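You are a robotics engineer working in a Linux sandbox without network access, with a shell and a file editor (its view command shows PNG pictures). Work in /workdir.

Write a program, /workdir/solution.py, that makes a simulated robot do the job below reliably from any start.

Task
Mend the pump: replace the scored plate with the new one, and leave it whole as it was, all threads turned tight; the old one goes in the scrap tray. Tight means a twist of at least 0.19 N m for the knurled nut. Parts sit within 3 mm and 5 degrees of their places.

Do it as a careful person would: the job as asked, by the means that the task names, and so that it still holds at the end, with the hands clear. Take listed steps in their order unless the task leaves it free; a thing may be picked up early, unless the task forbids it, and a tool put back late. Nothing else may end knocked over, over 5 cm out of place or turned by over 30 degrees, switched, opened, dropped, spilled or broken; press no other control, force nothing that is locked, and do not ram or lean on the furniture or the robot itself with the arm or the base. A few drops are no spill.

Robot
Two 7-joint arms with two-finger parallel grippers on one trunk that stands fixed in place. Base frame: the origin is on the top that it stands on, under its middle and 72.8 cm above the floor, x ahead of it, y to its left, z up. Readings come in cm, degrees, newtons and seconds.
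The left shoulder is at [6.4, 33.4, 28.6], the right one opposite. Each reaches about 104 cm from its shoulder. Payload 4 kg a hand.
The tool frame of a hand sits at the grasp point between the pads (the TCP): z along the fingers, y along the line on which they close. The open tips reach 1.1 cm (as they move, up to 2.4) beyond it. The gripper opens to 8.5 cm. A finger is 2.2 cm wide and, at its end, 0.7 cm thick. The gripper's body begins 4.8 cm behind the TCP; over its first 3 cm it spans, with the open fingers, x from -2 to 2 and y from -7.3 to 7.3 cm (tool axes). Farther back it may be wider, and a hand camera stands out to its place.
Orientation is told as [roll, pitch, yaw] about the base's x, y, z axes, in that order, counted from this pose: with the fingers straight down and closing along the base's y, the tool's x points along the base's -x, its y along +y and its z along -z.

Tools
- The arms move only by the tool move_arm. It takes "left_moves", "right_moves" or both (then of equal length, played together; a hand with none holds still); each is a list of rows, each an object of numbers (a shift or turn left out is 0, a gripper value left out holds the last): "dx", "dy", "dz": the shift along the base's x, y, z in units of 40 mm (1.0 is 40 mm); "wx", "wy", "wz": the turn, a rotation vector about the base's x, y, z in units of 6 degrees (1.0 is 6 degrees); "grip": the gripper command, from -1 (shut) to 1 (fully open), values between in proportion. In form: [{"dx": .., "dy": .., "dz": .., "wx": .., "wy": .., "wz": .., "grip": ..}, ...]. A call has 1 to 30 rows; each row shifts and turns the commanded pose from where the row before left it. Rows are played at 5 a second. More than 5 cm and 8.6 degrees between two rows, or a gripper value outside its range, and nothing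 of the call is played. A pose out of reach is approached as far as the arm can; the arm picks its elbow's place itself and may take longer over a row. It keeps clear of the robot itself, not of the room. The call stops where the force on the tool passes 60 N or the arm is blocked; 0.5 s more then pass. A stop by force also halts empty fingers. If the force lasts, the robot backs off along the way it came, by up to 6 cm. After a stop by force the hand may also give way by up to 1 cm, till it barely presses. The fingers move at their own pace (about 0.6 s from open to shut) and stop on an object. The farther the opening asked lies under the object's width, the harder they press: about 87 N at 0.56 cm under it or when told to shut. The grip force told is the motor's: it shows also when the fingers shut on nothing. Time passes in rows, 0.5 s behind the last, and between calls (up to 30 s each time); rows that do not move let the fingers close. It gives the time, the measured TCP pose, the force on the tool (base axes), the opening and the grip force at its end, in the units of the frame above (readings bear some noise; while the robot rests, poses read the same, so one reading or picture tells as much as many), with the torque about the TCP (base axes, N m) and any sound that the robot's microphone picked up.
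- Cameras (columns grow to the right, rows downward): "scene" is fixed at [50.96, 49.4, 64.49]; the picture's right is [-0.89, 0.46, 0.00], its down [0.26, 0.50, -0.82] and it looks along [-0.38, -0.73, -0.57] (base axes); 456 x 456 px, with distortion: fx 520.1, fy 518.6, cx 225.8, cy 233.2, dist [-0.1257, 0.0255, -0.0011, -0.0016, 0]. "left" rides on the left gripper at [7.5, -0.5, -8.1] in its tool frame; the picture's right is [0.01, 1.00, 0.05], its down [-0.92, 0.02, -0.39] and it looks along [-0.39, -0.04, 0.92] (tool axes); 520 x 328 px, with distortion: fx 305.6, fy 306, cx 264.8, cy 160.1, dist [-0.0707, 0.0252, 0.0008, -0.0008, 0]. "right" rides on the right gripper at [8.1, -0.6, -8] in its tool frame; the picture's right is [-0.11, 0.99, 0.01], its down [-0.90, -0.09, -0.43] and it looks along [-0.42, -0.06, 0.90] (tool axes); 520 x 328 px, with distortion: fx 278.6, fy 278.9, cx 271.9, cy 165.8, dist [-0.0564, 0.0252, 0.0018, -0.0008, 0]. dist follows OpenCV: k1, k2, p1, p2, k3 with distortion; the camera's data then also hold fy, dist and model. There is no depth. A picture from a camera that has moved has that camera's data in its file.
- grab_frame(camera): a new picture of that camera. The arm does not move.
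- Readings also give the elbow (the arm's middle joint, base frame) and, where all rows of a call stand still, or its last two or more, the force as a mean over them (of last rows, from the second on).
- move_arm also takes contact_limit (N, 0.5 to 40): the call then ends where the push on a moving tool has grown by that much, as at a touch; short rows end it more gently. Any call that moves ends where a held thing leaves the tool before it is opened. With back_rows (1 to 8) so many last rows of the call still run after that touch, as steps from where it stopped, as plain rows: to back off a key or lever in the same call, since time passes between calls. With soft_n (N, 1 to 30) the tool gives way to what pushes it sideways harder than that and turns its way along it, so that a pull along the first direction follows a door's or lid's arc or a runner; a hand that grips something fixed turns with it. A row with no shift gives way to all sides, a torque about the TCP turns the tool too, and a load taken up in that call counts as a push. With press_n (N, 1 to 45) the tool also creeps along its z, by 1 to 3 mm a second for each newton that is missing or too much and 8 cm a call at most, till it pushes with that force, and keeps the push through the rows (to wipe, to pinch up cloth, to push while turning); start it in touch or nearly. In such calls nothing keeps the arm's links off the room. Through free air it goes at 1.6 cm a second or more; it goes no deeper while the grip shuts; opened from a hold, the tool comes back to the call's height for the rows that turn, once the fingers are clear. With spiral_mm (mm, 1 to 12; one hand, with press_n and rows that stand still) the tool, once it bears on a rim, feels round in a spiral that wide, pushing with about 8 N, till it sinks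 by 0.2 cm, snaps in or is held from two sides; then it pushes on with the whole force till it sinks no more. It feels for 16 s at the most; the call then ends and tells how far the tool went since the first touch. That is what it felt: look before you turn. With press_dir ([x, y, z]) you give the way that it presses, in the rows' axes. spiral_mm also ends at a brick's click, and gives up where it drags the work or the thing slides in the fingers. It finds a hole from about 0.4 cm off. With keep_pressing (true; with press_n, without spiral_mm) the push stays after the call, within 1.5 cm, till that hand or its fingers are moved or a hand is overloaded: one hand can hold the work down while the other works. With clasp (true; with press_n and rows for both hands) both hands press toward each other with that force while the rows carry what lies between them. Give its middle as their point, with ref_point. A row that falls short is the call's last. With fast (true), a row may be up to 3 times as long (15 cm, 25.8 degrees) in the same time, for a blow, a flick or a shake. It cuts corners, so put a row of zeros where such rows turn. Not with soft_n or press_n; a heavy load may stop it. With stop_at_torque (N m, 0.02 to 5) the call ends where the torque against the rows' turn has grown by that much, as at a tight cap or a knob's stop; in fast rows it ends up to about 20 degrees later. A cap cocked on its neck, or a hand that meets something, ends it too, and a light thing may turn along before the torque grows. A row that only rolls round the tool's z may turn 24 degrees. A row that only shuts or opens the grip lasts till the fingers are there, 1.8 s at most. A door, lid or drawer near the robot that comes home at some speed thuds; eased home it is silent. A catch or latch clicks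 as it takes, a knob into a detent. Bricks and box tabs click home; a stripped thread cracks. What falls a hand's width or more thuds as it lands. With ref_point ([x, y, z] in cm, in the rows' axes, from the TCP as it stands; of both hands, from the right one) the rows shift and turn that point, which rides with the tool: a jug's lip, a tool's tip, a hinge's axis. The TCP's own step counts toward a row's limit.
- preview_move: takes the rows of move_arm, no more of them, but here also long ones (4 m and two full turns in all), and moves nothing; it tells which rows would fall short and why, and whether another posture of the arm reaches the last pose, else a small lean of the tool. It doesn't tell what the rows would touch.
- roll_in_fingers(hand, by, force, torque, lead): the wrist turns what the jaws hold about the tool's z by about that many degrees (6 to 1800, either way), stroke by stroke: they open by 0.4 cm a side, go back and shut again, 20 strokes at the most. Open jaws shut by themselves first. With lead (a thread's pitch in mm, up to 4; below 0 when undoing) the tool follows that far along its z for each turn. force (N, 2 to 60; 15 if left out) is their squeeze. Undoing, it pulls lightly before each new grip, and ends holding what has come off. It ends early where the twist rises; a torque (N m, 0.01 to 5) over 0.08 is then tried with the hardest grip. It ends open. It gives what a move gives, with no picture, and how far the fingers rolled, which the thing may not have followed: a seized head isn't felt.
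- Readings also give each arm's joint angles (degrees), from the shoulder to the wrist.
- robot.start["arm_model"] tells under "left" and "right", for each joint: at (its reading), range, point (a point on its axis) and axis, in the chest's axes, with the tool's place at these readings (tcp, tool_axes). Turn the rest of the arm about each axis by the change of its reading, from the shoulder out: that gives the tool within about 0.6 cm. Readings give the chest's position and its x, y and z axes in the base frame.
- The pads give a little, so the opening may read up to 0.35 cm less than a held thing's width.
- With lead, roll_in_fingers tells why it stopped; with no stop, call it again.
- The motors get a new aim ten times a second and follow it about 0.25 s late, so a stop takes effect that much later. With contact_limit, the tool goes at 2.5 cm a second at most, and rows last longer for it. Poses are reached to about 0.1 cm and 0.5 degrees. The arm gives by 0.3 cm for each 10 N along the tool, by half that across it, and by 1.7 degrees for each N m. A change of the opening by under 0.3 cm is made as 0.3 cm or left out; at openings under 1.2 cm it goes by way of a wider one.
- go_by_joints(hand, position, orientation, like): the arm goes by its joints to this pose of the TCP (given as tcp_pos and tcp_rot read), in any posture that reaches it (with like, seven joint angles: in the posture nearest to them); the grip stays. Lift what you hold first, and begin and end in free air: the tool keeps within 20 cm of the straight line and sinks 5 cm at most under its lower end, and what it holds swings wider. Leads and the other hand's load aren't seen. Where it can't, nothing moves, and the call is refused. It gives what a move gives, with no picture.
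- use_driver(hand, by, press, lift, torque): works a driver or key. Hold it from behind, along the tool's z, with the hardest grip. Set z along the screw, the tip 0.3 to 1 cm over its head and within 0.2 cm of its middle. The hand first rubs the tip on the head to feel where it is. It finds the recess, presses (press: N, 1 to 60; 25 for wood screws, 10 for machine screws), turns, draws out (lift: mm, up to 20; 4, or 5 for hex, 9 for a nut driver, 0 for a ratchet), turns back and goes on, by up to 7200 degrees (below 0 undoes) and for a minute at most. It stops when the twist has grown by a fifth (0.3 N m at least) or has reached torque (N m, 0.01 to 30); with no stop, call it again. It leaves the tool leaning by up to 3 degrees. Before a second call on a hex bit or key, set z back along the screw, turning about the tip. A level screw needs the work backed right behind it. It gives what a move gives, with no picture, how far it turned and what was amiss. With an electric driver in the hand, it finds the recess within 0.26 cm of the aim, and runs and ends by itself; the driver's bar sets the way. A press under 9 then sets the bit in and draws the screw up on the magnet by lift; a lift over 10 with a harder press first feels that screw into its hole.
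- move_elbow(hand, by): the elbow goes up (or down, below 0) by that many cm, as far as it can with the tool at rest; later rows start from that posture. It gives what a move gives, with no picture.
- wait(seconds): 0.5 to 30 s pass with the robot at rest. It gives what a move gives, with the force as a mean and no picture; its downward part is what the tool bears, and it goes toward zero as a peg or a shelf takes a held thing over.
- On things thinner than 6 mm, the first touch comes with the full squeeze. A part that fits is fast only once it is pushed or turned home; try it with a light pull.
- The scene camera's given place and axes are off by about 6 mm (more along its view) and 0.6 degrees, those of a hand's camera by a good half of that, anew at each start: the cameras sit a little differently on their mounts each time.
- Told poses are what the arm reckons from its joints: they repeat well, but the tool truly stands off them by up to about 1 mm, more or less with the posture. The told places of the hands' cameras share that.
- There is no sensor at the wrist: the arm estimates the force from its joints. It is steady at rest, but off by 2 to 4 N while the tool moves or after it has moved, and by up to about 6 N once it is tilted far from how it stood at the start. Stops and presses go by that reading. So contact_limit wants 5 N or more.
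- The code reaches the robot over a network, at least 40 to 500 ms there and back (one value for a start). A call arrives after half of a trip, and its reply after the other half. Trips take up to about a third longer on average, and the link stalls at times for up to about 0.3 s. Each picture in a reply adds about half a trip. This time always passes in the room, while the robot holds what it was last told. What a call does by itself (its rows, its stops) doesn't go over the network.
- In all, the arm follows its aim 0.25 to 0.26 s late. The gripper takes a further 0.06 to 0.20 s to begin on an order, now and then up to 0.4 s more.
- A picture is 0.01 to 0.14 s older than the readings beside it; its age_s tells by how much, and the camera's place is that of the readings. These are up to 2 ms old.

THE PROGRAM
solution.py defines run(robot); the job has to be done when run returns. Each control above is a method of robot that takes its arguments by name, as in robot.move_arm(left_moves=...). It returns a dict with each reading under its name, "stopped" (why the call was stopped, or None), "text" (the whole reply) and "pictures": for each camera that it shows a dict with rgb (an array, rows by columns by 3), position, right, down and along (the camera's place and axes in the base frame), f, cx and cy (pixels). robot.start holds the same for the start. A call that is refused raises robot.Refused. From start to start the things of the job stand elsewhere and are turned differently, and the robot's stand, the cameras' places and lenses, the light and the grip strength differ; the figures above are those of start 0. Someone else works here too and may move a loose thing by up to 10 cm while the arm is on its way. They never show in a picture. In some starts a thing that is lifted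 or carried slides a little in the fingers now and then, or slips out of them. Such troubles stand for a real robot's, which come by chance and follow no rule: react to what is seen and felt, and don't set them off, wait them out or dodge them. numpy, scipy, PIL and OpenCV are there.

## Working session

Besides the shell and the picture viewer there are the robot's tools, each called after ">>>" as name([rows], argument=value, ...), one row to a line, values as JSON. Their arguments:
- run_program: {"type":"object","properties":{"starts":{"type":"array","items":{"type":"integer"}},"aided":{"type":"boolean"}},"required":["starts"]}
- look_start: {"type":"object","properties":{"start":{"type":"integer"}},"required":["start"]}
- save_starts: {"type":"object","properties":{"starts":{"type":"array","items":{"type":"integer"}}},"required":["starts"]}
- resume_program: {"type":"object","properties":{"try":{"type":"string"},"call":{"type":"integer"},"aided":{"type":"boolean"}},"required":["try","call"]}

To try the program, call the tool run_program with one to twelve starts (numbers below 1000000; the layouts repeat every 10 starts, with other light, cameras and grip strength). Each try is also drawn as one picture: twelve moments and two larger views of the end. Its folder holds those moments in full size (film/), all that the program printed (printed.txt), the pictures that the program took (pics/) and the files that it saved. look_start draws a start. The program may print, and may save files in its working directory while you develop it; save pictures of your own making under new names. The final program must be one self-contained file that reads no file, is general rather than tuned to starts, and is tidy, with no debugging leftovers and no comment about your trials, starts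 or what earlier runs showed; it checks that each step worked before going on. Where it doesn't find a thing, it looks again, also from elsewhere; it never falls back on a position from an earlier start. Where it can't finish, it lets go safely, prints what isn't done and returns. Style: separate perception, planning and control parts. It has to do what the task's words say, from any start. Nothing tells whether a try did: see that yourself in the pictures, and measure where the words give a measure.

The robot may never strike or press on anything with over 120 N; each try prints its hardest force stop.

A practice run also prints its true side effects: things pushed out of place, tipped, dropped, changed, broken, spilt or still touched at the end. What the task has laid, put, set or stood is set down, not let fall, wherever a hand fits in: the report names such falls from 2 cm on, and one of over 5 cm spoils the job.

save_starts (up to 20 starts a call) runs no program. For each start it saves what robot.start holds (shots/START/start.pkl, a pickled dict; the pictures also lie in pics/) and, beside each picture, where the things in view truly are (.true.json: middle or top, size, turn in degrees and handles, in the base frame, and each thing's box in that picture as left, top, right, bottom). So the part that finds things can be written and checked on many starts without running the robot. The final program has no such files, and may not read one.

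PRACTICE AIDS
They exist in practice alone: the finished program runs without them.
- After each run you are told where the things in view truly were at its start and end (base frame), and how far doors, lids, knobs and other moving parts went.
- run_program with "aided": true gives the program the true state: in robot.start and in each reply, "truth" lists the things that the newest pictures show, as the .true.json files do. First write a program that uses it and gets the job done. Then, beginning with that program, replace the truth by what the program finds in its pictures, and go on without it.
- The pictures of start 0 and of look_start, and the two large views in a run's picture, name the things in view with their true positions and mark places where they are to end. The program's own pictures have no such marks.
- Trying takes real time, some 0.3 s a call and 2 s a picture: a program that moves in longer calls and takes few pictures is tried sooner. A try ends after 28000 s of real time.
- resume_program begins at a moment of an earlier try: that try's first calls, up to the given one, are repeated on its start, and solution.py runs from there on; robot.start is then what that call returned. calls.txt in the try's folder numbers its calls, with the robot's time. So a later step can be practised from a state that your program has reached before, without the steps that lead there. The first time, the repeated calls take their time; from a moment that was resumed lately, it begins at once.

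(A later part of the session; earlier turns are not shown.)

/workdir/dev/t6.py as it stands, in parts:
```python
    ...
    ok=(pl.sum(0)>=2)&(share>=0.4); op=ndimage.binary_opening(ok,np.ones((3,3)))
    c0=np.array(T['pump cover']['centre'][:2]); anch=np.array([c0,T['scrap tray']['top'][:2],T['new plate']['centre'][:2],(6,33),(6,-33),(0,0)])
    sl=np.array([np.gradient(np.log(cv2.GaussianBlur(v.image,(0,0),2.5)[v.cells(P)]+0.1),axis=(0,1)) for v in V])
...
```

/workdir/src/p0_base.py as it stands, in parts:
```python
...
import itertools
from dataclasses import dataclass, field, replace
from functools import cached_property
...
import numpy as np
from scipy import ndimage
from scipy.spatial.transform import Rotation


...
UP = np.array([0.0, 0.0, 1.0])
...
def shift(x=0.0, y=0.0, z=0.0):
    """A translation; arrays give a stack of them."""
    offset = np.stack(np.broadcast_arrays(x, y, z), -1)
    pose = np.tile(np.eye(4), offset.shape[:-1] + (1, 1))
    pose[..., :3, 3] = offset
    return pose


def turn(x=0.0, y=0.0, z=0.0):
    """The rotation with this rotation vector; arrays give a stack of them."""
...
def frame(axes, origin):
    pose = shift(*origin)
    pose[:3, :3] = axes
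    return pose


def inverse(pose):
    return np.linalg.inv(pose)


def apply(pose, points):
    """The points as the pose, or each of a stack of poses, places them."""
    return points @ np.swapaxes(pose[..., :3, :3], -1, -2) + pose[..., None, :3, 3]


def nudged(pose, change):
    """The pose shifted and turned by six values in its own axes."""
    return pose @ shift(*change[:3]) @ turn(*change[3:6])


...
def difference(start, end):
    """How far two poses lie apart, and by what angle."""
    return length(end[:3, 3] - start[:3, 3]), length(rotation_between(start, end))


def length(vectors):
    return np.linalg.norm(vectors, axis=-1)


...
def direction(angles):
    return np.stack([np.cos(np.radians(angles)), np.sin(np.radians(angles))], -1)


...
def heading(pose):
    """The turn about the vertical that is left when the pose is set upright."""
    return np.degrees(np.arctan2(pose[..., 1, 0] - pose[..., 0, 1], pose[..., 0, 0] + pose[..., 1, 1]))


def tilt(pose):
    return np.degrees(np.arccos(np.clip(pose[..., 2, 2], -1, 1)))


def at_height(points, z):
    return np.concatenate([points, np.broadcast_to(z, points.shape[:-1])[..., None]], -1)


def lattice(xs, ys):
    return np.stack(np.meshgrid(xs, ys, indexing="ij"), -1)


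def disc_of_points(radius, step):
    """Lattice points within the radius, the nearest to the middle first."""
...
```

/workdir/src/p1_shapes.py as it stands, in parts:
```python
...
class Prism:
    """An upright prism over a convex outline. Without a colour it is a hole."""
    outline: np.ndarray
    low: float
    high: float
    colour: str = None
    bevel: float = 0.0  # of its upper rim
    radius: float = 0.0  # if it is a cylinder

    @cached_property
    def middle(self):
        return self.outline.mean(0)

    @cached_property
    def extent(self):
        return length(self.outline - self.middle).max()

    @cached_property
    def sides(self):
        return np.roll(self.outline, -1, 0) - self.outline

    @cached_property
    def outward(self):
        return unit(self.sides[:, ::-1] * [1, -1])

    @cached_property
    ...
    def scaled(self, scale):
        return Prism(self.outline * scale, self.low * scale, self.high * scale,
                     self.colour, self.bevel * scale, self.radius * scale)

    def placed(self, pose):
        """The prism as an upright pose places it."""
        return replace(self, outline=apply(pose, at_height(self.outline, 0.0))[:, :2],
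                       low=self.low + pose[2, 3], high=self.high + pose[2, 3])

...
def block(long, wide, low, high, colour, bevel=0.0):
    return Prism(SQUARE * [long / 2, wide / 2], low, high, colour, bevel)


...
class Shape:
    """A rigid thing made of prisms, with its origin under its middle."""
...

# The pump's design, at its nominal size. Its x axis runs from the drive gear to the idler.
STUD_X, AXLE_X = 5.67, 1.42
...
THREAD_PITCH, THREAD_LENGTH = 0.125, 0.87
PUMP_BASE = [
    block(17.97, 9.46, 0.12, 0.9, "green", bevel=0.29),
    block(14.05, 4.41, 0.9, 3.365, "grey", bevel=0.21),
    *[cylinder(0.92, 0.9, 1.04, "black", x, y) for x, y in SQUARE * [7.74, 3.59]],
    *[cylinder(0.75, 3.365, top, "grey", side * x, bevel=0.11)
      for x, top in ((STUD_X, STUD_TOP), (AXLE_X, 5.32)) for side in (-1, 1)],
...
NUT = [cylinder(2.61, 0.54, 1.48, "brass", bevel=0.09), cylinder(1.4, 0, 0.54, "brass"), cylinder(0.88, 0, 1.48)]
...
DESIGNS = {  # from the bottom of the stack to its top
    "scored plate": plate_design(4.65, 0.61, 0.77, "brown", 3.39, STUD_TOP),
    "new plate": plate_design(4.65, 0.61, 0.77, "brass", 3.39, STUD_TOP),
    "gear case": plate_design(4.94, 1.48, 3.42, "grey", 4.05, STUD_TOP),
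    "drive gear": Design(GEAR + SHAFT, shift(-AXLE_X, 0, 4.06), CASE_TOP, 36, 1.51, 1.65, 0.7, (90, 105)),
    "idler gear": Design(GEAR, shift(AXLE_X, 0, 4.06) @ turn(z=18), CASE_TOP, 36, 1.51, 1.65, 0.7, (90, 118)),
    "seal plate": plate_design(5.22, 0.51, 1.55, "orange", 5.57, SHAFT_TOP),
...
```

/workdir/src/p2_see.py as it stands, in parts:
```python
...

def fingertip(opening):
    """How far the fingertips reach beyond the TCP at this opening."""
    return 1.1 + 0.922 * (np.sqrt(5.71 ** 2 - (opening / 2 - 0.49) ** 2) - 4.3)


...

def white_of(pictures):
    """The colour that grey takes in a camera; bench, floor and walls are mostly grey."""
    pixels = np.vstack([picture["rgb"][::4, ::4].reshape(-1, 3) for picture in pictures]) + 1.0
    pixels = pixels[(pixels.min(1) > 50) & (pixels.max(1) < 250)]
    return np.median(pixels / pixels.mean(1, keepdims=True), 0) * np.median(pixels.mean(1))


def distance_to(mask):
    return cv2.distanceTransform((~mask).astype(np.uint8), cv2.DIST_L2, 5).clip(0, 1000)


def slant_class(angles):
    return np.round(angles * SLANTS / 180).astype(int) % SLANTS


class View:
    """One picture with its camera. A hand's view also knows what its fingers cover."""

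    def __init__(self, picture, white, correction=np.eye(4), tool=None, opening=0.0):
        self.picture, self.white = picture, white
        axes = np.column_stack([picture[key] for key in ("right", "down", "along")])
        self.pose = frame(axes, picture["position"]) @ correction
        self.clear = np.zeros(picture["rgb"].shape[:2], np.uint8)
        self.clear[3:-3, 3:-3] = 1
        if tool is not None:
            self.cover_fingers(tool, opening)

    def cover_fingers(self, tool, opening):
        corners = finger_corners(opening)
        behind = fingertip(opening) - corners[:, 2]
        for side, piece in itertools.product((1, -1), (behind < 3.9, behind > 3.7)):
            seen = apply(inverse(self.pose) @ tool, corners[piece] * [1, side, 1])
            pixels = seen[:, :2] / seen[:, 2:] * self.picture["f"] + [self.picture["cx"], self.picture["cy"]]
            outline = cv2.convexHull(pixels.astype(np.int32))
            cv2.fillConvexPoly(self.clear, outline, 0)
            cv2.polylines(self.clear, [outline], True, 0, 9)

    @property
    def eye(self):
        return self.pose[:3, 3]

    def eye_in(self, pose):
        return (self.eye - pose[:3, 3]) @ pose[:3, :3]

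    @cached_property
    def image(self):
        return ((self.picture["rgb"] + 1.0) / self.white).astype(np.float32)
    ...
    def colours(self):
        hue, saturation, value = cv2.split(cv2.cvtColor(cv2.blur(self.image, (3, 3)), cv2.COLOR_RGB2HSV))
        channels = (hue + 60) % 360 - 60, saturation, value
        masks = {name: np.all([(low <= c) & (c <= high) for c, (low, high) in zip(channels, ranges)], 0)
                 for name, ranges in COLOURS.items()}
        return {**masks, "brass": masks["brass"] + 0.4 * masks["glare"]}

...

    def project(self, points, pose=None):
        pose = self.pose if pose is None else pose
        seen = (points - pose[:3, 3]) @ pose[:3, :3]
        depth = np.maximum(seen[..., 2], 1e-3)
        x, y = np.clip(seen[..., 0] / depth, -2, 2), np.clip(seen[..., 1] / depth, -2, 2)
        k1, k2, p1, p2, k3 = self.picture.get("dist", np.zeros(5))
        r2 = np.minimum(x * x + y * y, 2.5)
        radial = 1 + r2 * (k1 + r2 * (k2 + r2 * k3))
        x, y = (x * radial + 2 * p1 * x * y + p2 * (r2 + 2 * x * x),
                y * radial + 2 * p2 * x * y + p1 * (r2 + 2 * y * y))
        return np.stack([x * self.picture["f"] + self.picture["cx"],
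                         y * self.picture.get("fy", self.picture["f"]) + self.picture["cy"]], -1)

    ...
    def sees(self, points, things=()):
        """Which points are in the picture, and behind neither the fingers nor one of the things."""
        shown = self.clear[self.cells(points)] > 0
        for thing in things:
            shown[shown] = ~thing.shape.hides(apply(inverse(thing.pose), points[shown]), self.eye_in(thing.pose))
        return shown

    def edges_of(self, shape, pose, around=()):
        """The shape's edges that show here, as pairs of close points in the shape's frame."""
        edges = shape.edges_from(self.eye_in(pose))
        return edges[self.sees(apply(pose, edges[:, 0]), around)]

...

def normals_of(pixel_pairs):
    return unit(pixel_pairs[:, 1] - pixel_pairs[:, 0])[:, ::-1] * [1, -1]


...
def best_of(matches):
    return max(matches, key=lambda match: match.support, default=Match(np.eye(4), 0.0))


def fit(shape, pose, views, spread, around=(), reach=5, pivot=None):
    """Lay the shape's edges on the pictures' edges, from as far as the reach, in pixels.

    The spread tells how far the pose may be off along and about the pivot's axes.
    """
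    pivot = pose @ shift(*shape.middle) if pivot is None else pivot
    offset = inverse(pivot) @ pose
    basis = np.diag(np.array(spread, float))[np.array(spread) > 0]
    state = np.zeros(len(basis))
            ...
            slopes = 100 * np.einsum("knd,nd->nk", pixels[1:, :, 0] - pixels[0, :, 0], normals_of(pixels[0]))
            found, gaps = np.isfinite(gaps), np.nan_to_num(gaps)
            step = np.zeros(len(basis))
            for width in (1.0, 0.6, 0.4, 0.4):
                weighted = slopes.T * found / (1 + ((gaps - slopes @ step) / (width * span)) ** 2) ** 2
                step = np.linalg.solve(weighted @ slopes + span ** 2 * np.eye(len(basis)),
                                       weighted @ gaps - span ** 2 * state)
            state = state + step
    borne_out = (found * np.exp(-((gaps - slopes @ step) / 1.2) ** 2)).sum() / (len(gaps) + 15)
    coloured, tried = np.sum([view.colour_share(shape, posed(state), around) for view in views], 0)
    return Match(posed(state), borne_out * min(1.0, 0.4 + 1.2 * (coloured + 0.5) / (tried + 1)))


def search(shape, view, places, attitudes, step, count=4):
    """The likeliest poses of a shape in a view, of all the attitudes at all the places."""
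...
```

```bash
cd /workdir && grep -l "roll_in" runs/01[012]*/solution.py | head -3; grep -h -B3 -A3 "roll_in" runs/010_start0/solution.py | cut -c1-200; for f in runs/010_start*/log.txt runs/011_start0/log.txt; do echo $f; grep -h -A1 "roll_in" $f | sed 's/\[[-0-9., ]*\] \[[-0-9., ]*\] F//' | cut -c1-330 | head -4; done; sed -n 4p runs/014_start0/log.txt | cut -c150-; grep -h "asked; the c" runs/00*/printed.txt | head -1 | cut -c1-400
```

```text
runs/010_start0/solution.py
runs/010_start20/solution.py
runs/010_start30/solution.py
        if r['stopped']: print(r['text']); break
        x.grip(3.6); x.roll(270); x.grip(2.5)
    x.rel([0,0,0],still=4); x.grip(3.6); x.rel([0,0,0],still=4); x.roll(x.q[6]+100); nut()
    r=x.call('roll_in_fingers',hand='left',by=60,lead=1.25,torque=0.3); print(r['text']); nut()
    x.grip(0)
    for k in range(20):
        x.rel([0,0,0],[0,0,-1.5],still=3)
runs/010_start0/log.txt
199.2 roll_in_fingers{'hand': 'left', 'by': 60, 'lead': 1.25, 'torque': 0.3}  [0.4, -0.2, -0.4] M [-0.02, -0.14, 0.1] w 0.0 63.4 the jaws are shut, and hold nothing {'fingers rolled': 0.0, 'strokes': 0}
time: 199.2
runs/010_start20/log.txt
271.0 roll_in_fingers{'hand': 'left', 'by': 60, 'lead': 1.25, 'torque': 0.3}  [-0.1, 0.6, 0.2] M [-0.18, 0.01, -0.04] w 4.16 0.0 the twist at the wrist rose to the torque asked for {'fingers rolled': 11.0, 'strokes': 2}
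time: 271.0
runs/010_start30/log.txt
266.3 roll_in_fingers{'hand': 'left', 'by': 60, 'lead': 1.25, 'torque': 0.3}  [0.6, -0.3, 1.6] M [-0.12, 0.13, 0.05] w 4.12 0.1 the twist at the wrist rose to the torque asked for {'fingers rolled': 1.0, 'strokes': 2}
time: 266.3
runs/010_start40/log.txt
255.2 roll_in_fingers{'hand': 'left', 'by': 60, 'lead': 1.25, 'torque': 0.3}  [-2.8, -0.9, -1.3] M [0.15, -0.41, -0.13] w 4.08 0.0 the twist at the wrist rose to the torque asked for {'fingers rolled': 2.0, 'strokes': 2}
time: 255.2
runs/011_start0/log.txt
 tool changed by as much as was asked; the  
9.1 rel [26.06, -4.98, 1.25] [-0.3, 0.0, 93.7] F [0.1, -0.4, 0.6] M [0.12, -0.26, -0.11] w 5.04 0.0 stopped in row 16 (left hand): the force on the tool changed by as much as was asked; the commanded pose now lies on the row's line, as far along as the tool got {'stopped in row 16 (left hand)': "the force on the tool changed by as much as was asked; the commanded pose now lies on the row's line, a
```

```bash
cd /workdir
python3 - <<'E'
s=open('src/p2_see.py').read()
a=s.index('def white_of'); b=s.index('def distance_to')
s=s[:a]+s[b:]
a=s.index('class View:'); b=s.index('    @property\n    def eye')
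s=s[:a]+'''class View:
    """One picture with its camera. A hand's view also knows what its fingers cover."""

    def __init__(self, picture, white=None, correction=np.eye(4), tool=None, opening=0.0):
        self.picture, self.white = picture, white
        axes = np.column_stack([picture[key] for key in ("right", "down", "along")])
        self.told_pose = frame(axes, picture["position"])
        self.pose = self.told_pose @ correction
        self.clear = np.zeros(picture["rgb"].shape[:2], np.uint8)
        self.clear[3:-3, 3:-3] = 1
        if tool is not None:
            for piece in finger_pieces(opening):
                self.blot(self.clear, apply(tool, piece), 9)

    def blot(self, mask, corners, border):
        """Clear the mask where a convex body shows."""
        outline = cv2.convexHull(self.project(corners).astype(np.int32))
        cv2.fillConvexPoly(mask, outline, 0)
        cv2.polylines(mask, [outline], True, 0, border)

'''+s[b:]
a=s.index('def fingertip'); b=s.index('def distance_to')
s=s[:a]+s[b:]
s=s.replace('''    def project(self''','''    @cached_property
    def plain(self):
        """Where the picture is as grey and smooth as the bare bench, specks aside."""
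        fine, coarse = (cv2.GaussianBlur(np.log(self.image + 0.1), (0, 0), blur) for blur in (1.3, 4.2))
        roughness = np.hypot(*(length(cv2.Sobel(fine - coarse, -1, dx, 1 - dx)) / 8 for dx in (1, 0)))
        rough = large_patches(roughness > max(0.006, 3.8 * np.percentile(roughness, 30)), 150)
        return self.colours["grey"] & ~rough

    def project(self''')
s=s.replace('''def slant_class''','''def large_patches(mask, least):
    labels = ndimage.label(mask, np.ones((3, 3)))[0]
    return mask & (np.bincount(labels.ravel()) >= least)[labels]


def slant_class''')
s=s.replace('''def normals_of''','''def white_of(views):
    """The colour that one camera gives to the grey of the bench, which the robot stands on."""
    ahead = at_height(lattice(np.arange(8.0, 25, 2), np.arange(-45.0, 46, 2)), 0.0).reshape(-1, 3)
    pixels = np.vstack([view.picture["rgb"][view.cells(ahead[view.sees(ahead)])] for view in views]
                       + [views[0].picture["rgb"][30::60, 30::60].reshape(-1, 3)]) + 1.0
    pixels = pixels[pixels.min(1) > 0.6 * pixels.max(1)]
    return np.median(pixels / pixels.mean(1, keepdims=True), 0) * np.median(pixels.mean(1))


def normals_of''')
s=s.replace('''    borne_out = (found * np.exp(-((gaps - slopes @ step) / 1.2) ** 2)).sum() / (len(gaps) + 15)
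''','''    borne_out = edge_support(found * np.exp(-((gaps - slopes @ step) / 1.2) ** 2), normals_of(pixels[0]))
''')
s=s.replace('''def fit(shape''','''def edge_support(hits, normals):
    """The share of edges that were found. Edges that run only one way don't make a good match."""
    weights = (normals @ direction(np.arange(0, 180, 15)).T) ** 2
    return np.sqrt(hits.sum() / (len(hits) + 12) * (hits @ weights / (weights.sum(0) + 4)).min())


def fit(shape''')
open('src/p2_see.py','w').write(s)

s=open('src/p1_shapes.py').read()
s+='''# The robot. Its arms stand on two columns, and a pole between them leans back.
COLUMNS = {"left": np.array([6.0, 33.0]), "right": np.array([6.0, -33.0])}
SHOULDER_LEVEL, UPPER_ARM, FOREARM, WRIST_TO_TCP = 28.6, 42.08, 31.43, 30.95
FULLY_OPEN = 8.5


def fingertip(opening):
    """How far the fingertips reach beyond the TCP at this opening."""
    return 1.1 + 0.922 * (np.sqrt(5.71 ** 2 - (opening / 2 - 0.49) ** 2) - 4.3)


def finger_pieces(opening):
    """The fingers and their links as convex bodies in the tool's frame, each with eight corners."""
    inner, tip = opening / 2, fingertip(opening)
    sections = [np.array([(x, y, z) for x in (-half, half) for y in span]) for half, span, z in (
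        (1.1, (inner, inner + 0.7), tip),
        (1.1, (inner, inner + 1.1), tip - 1.9),
        (1.1, (inner, inner + 2.0), tip - 3.8),
        (1.5, (inner, inner + 3.1), tip - 5.0),
        (2.0, (0.0, 6.4 + 0.1 * opening), -5.5))]
    return [np.vstack(pair) * [1, side, 1] for pair in zip(sections, sections[1:]) for side in (1, -1)]


'''
open('src/p1_shapes.py','w').write(s)
E
cat > src/p3_scene.py <<'E'
def calibrate(sightings, shape, pose, leeway):
    """Find how a camera truly sits, from the poses that a shape seems to have in its views.

    The shape stands upright near the pose, at the pose's height. The leeway is how far its size
    may be off. Gives the camera's correction, the shape's true pose and its relative size.
    """
    marks = [view.edges_of(shape, seen)[:, 0] for view, seen in sightings]
    pixels = [view.project(apply(seen, points)) for (view, seen), points in zip(sightings, marks)]

    def unpack(values):
        values = values * [0.3, 0.3, 0.4, 0.5, 0.5, 0.5, 1, 1, 3, leeway]
        return nudged(np.eye(4), values), shift(*values[6:8]) @ pose @ turn(z=values[8]), 1 + values[9]

    def misfit(values):
        correction, true_pose, size = unpack(values)
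        gaps = [view.project(apply(true_pose, size * points), view.told_pose @ correction) - seen
                for (view, _), points, seen in zip(sightings, marks, pixels)]
        return np.concatenate([values, *[8 * gap.ravel() / np.sqrt(len(gap)) for gap in gaps]])

    return unpack(least_squares(misfit, np.zeros(10), loss="soft_l1").x)


class Map:
    """The cells of all maps of the bench."""
    STEP = 0.4
    PLACES = lattice(np.arange(-50, 100, STEP), np.arange(-115, 115, STEP))
    SIZE = PLACES.shape[:2]

    @staticmethod
    def cells(points):
        return tuple(np.clip((points[..., k] - Map.PLACES[0, 0, k]) / Map.STEP + 0.5, 0, Map.SIZE[k] - 1).astype(int)
                     for k in (0, 1))

    @staticmethod
    def paint(layer, corners, value):
        cv2.fillConvexPoly(layer, cv2.convexHull(np.stack(Map.cells(corners)[::-1], -1).astype(np.int32)), value)

    @staticmethod
    def distance_to(mask):
        return distance_to(mask) * Map.STEP

    @staticmethod
    def relief(things, level):
        """The height of the topmost of the things at each cell."""
        layer = np.full(Map.SIZE, level, np.float32)
        bodies = [apply(thing.pose, prism.corners) for thing in things for prism in thing.shape.solids]
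        for corners in sorted(bodies, key=lambda body: body[:, 2].max()):
            Map.paint(layer, corners, float(corners[:, 2].max()))
        return layer


class BenchMap:
    """Where the bench ends, and where something unknown stands on it."""

    def __init__(self):
        self.inside = np.ones(Map.SIZE, bool)
        self.looks, self.plain = np.zeros(Map.SIZE), np.zeros(Map.SIZE)

    @property
    def cluttered(self):
        return self.plain <= 0.4 * self.looks + 0.3

    @property
    def free(self):
        opened = ndimage.binary_opening(self.inside & ~self.cluttered, np.ones((5, 5)))
        return large_patches(opened, 60 / Map.STEP ** 2)

    def add(self, view, level, things):
        """Take in a view; near and steep looks count most, and what the known things hide not at all."""
        open_sight = view.clear.copy()
        for thing in things:
            if view.sees(apply(thing.pose, thing.shape.hull)).any():
                for prism in thing.shape.solids:
                    view.blot(open_sight, apply(thing.pose, prism.corners), 15)
        places = at_height(Map.PLACES, level)
        cells, distance = view.cells(places), length(places - view.eye)
        weight = open_sight[cells] * (distance < 2 * (view.eye[2] - level)) * (60 / np.maximum(distance, 30)) ** 2
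        self.looks += weight
        self.plain += weight * view.plain[cells]

    def declare(self, mask, plain):
        self.looks[mask], self.plain[mask] = 8, 8 * plain

    def find_borders(self, views, level, anchors):
        """Find the rectangle of long straight edges round the anchors, which are on the bench."""
        places = Map.PLACES[::3, ::3]
        points = at_height(places, level)
        tones = np.array([np.log(cv2.GaussianBlur(view.image, (0, 0), 2.5)[view.cells(points)] + 0.1) for view in views])
        unseen = ndimage.binary_dilation([~view.sees(points) for view in views], np.ones((1, 3, 3)))
        slopes = np.array([np.ma.median(np.ma.array(slope, mask=np.repeat(unseen[..., None], 3, 3)), 0).filled(0)
                           for slope in np.gradient(tones, axis=(1, 2))])
        normals = direction(np.arange(360))
        offsets = (anchors @ normals.T).max(0) + 4
        lengths = []
        for normal, offset in zip(normals, offsets):
            across, along = (length(np.tensordot(way, slopes, 1)) for way in (normal, normal[::-1] * [1, -1]))
            beyond = (places @ normal - offset) / (3 * Map.STEP)
            votes = beyond[(across > 0.009) & (across > 3 * along) & (beyond > 0)]
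            lengths.append(3 * Map.STEP * np.bincount(votes.astype(int), minlength=1))
        first = np.reshape([found.max() for found in lengths], (4, 90)).sum(0).argmax()
        for side in range(first, 360, 90):
            borders = 3 * Map.STEP * np.flatnonzero(lengths[side] > max(30, 0.7 * lengths[side].max()))
            self.inside &= Map.PLACES @ normals[side] < offsets[side] + (borders[0] if len(borders) else 5)


@dataclass(eq=False)
class Thing:
    name: str
    shape: Shape = None
    pose: np.ndarray = None

    @property
    def centre(self):
        return apply(self.pose, self.shape.middle[None])[0]


@dataclass(eq=False)
class Part(Thing):
    design: Design = None
    scale: float = 1.0
    state: str = "seated"  # or "loose", "held", "lost"
    spin: float = 0.0  # how it was turned in its seat

    @property
    def is_round(self):
        return bool(self.design.tipped)

    @property
    def is_nut(self):
        return self.design.prisms is NUT

    @property
    def width(self):
        return self.design.width * self.scale

    @property
    def seat(self):
        return frame(self.design.seat[:3, :3], self.design.seat[:3, 3] * self.scale) @ turn(z=self.spin)

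    def twins(self, pose):
        """The poses in which it looks the same as in this one, which comes first."""
        return pose @ turn(z=np.arange(0, 360, self.design.period))

    def twin_near(self, pose, other):
        return min(self.twins(pose), key=lambda twin: difference(twin, other)[1])


# How far a pose may be off in a fit: along x, y and z, and about them.
FLAT = (0.5, 0.5, 0.02, 0, 0, 5)
FREE = (0.7, 0.7, 0.7, 10, 10, 10)
# The support from which a match is worth a closer look, is believed, and needs no rival tried.
HINTED, SEEN, SURE = 0.2, 0.33, 0.48


class Scene:
    """What is known of the things on the bench."""

    def __init__(self):
        self.level, self.scale = 0.0, 1.0
        self.bench = BenchMap()
        self.pump, self.tray = Thing("pump"), Thing("scrap tray")
        self.parts = {name: Part(name, design=design) for name, design in DESIGNS.items()}
        self.parts["new plate"].state = "lost"
        self.assemblies = {}
        self.resize(1.0)

    def resize(self, factor):
        self.scale *= factor
        self.assemblies.clear()
        self.pump.shape = Shape([prism.scaled(self.scale) for prism in PUMP_BASE])
        for part in self.parts.values():
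            part.scale, part.shape = self.scale, Shape([prism.scaled(self.scale) for prism in part.design.prisms])

    def parts_that_are(self, *states):
        return [part for part in self.parts.values() if part.state in states]

    def things(self, without=()):
        """All that stands in a known place."""
        things = [self.pump, self.tray, *self.parts_that_are("seated", "loose")]
        return [thing for thing in things if thing.pose is not None and thing not in without]

    def around(self, pose, without):
        """The things that may hide something at this pose."""
        near = [thing for thing in self.things() if length(thing.centre - pose[:3, 3]) < thing.shape.radius + 9]
        return [thing for thing in near + self.parts_that_are("held") if thing not in without]

    @property
    def assembly(self):
        """The pump with what sits in it, as one shape."""
        seated = tuple(self.parts_that_are("seated"))
        if seated not in self.assemblies:
            prisms = [prism.placed(part.seat) for part in seated for prism in part.shape.prisms]
            self.assemblies[seated] = Shape(self.pump.shape.prisms + prisms)
        return self.assemblies[seated]

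    def on_bench(self, pose):
        return shift(*pose[:2, 3], self.level) @ turn(z=heading(pose))

    def stand_pump(self, pose):
        """Take the pump to stand here, with its parts in their seats."""
        self.pump.pose = pose
        for part in self.parts_that_are("seated"):
            part.pose = pose @ part.seat

    def move_pump(self, pose):
        motion = pose @ inverse(self.pump.pose)
        for thing in [self.pump, *self.parts_that_are("seated")]:
            thing.pose = motion @ thing.pose

    def seat_of(self, part):
        """Where the part belongs. The idler's teeth have to follow the drive gear's."""
        seat, drive = self.pump.pose @ part.seat, self.parts["drive gear"]
        if part.name == "idler gear" and drive.state == "seated":
            drive_seat = self.seat_of(drive)
            return seat @ turn(z=heading(inverse(drive.twin_near(drive.pose, drive_seat)) @ drive_seat))
        return seat

    def rise_of(self, part):
        return part.pose[2, 3] - self.seat_of(part)[2, 3]

    def is_in_seat(self, part):
        """Whether the part is home; a nut may still be high on its stud."""
        offset = part.pose[:2, 3] - self.seat_of(part)[:2, 3]
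        allowed = THREAD_LENGTH + 0.25 if part.is_nut else 0.25
        return length(offset) < 0.3 and abs(self.rise_of(part)) < allowed and tilt(part.pose) < 5

    def is_in_tray(self, part):
        corners = apply(inverse(self.tray.pose) @ part.pose, part.shape.corners)
        return np.all(np.abs(corners) < self.tray.shape.corners.max(0))

    def sightings(self, shape, views, level, yaws):
        """Poses where several distant views seem to show a shape, the likeliest first."""
        places = at_height(Map.PLACES[::3, ::3], level)
        seen = np.array([view.sees(places + UP) for view in views])
        votes = (seen & np.array([view.colours[shape.colour][view.cells(places + UP)] >= 1 for view in views])).sum(0)
        places = places[distance_to((votes >= 2) & (votes > 0.3 * seen.sum(0))) < 3.5]
        matches = [fit(shape, pose, [view], (1, 1, 0.05, 3, 3, 5), reach=7) for view in views
                   for pose in search(shape, view, places, turn(z=yaws), 3 * Map.STEP, 2)]

        def backing(match):
            return sum(other.support ** 3 for other in matches if difference(match.pose, other.pose)[0] < 4)

        poses = []
        for match in sorted(matches, key=lambda match: -backing(match) * match.support):
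            if match.support > HINTED and all(difference(match.pose, pose)[0] > 6 for pose in poses):
                poses.append(match.pose)
        return poses

    def match_pump(self, view, radius, yaws, spread):
        """The best match of the whole pump near its known pose."""
        held = self.parts_that_are("held")
        places = at_height(self.pump.pose[:2, 3] + disc_of_points(radius, 0.7), self.level)
        starts = search(self.assembly, view, places, turn(z=heading(self.pump.pose) + np.array(yaws)), 0.7, 2)
        return best_of(fit(self.assembly, start, [view], spread, held, 7) for start in starts + [self.pump.pose])

    def spot_pump(self, view):
        """Update the pump's pose. The parts have play, so the last word is the base's own edges'."""
        match = fit(self.assembly, self.on_bench(self.pump.pose), [view], FLAT, self.parts_that_are("held"))
        if match.support < SURE:
            match = best_of([match, self.match_pump(view, 11, np.arange(-60, 61, 6), FLAT)])
        if match.support < SEEN:
            return False
        self.move_pump(match.pose)
        around = self.around(match.pose, [self.pump])
        self.move_pump(fit(self.pump.shape, match.pose, [view], (0.05, 0.05, 0.01, 0, 0, 0.3), around, 3).pose)
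        return True

    def match_in_seat(self, part, view):
        """The best match of the part upright on its studs or its pin, at about its known height."""
        seat = self.seat_of(part)
        around = self.around(seat, [part])
        spins = [0] if part.is_nut or not part.is_round else np.arange(0, part.design.period, 9)
        rises = [0, -0.15, 0.15] if part.is_nut else [0]
        starts = [shift(*seat[:2, 3], part.pose[2, 3] + rise) @ turn(z=heading(part.twin_near(seat, part.pose)) + spin)
                  for spin in spins for rise in rises]
        spread = (0.02, 0.02, 0.3, 0, 0, 0) if part.is_nut else (0.1, 0.1, 0.03, 0, 0, 5)
        return best_of(fit(part.shape, start, [view], spread, around, 4) for start in starts)

    def match_loose(self, part, start, views):
        """The match of the part from this pose on, if it can lie there; flat on the bench if that fits."""
        around = self.around(start, [part])
        match = fit(part.shape, start, views, FREE, around, 7)
        if tilt(match.pose) < 12 and abs(match.pose[2, 3] - self.level) < 1.2:
            flat = fit(part.shape, self.on_bench(match.pose), views, FLAT, around, 7)
            match = flat if flat.support > 0.9 * match.support else match
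        there = replace(part, pose=match.pose)
        corners = apply(there.pose, part.shape.corners)
        under = Map.relief(around, self.level)[Map.cells(np.vstack([corners, there.centre]))].max()
        taken = any(length(other.centre - there.centre) < 1.8 and other.shape.colour == part.shape.colour
                    for other in around)
        return match if self.level - 1 < corners[:, 2].min() < under + 6 and not taken else best_of([])

    def candidates(self, part, view, radius):
        """Matches of the part in a view, however it lies, within the radius of its known place."""
        step = 0.4 if part.is_round else 0.7
        places = part.centre[:2] + disc_of_points(radius, step)
        under = Map.relief(self.things([part]), self.level)[Map.cells(places)]
        starts = search(part.shape, view, at_height(places, under), resting_poses(part), step, 6)
        if not part.is_round:
            starts += [start @ shift(z=1.5) @ turn(*lean) for start in starts[:2] for lean in disc_of_points(23, 16)]
        return [self.match_loose(part, start, [view]) for start in starts]

    def spot(self, part, view, radius=14):
        """Update the part's pose and state from a close view. Tells whether it was seen."""
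        in_pump = length(part.pose[:2, 3] - self.seat_of(part)[:2, 3]) < 1
        match = self.match_in_seat(part, view) if in_pump else self.match_loose(part, part.pose, [view])
        if match.support < (SEEN if part.state == "seated" else SURE):
            rival = best_of(self.candidates(part, view, radius))
            match = rival if rival.support > match.support + 0.03 else match
        if match.support < SEEN:
            return False
        part.pose = part.twin_near(match.pose, part.pose)
        part.state = "seated" if self.is_in_seat(part) else "loose"
        return True

    def spot_held(self, part, view, tool):
        """Update the pose of a part in the fingers, where it may have slid or swung. Tells whether it was seen."""
        pads = tool @ shift(z=fingertip(part.width) - part.design.pinch)
        spin = 0 if part.is_nut else 5 if part.is_round else 1
        match = fit(part.shape, part.pose, [view], (0.1, 0.1, 0.03, 0.2, 0.3, spin), pivot=pads)
        slides = [(0, 0, 0)] if match.support > SURE else itertools.product((0, -0.4, 0.4), (0, 0.4), (0, -8, 8))
        slid = best_of(fit(part.shape, pads @ shift(x, 0, z) @ turn(y=swing) @ inverse(pads) @ part.pose, [view],
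                           (0.5, 0.1, 0.5, 2, 8, spin), reach=8, pivot=pads) for x, z, swing in slides)
        match = slid if slid.support > match.support + 0.04 else match
        if match.support > HINTED:
            part.pose = match.pose
        return match.support > HINTED

    def spot_tray(self, views):
        """Find the tray as the red rectangle that the views agree on at the height of its rim."""
        rim = at_height(Map.PLACES, self.level + TRAY_HEIGHT)
        seen = np.array([view.sees(rim) for view in views])
        red = (seen & np.array([view.colours["red"][view.cells(rim)] for view in views])).sum(0)
        mask = ndimage.binary_opening(ndimage.binary_closing(red > 0.5 * seen.sum(0), np.ones((5, 5))), np.ones((3, 3)))
        found = []
        for outline in cv2.findContours(mask.astype(np.uint8), cv2.RETR_EXTERNAL, cv2.CHAIN_APPROX_SIMPLE)[0]:
            outline = Map.PLACES[outline[:, 0, 1], outline[:, 0, 0]].astype(np.float32)
            centre, sides, yaw = cv2.minAreaRect(outline)
            if 16 < max(sides) < 32 and 8 < min(sides) < 20 and cv2.contourArea(outline) > 0.6 * np.prod(sides):
                found.append((shift(*centre, self.level) @ turn(z=yaw + 90 * np.argmax(sides)), sorted(sides)[::-1]))
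        if found:
            self.tray.pose, sides = min(found, key=lambda item: difference(item[0], self.pump.pose)[0])
            self.tray.shape = tray_shape(*sides)
        return bool(found)


def resting_poses(part):
    """The ways in which a part can lie on a level face, with its middle over the origin."""
    if part.is_round:
        spins = turn(z=np.arange(0, part.design.period, 15 if part.design.period < 100 else 30))
        tips = [turn(z=yaw) @ turn(y=tip) for yaw in range(0, 360, 15) for tip in part.design.tipped]
        poses = np.vstack([spins, turn(x=180) @ spins, *[tip @ spins[::2] for tip in tips]])
    else:
        poses = turn(z=np.arange(0, 180, 6))
    x, y, _ = apply(poses, part.shape.middle[None])[:, 0].T
    return shift(-x, -y, -apply(poses, part.shape.corners)[..., 2].min(1)) @ poses


E
python3 - <<'E'
s=open('/workdir/src/p1_shapes.py').read()
s=s.replace('''# The robot. Its''','''TRAY_HEIGHT, TRAY_WALL = 3.4, 0.3


def tray_shape(long, wide):
    """An open box. Its walls are prisms of their own, so that a map of heights shows its inside."""
    walls = [block(span, TRAY_WALL, 0, TRAY_HEIGHT, "red").placed(turn(z=90 * k) @ shift(y=(other - TRAY_WALL) / 2))
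             for k, (span, other) in enumerate([(long, wide), (wide, long)] * 2)]
    return Shape([block(long, wide, 0, TRAY_WALL, "red"), *walls])


# The robot. Its''')
open('/workdir/src/p1_shapes.py','w').write(s)
s=open('/workdir/src/p0_base.py').read()
s=s.replace("from scipy import ndimage\n","from scipy import ndimage\nfrom scipy.optimize import least_squares\n").replace("dataclass, field, replace","dataclass, replace")
open('/workdir/src/p0_base.py','w').write(s)
E
```

```text
(no output)
```

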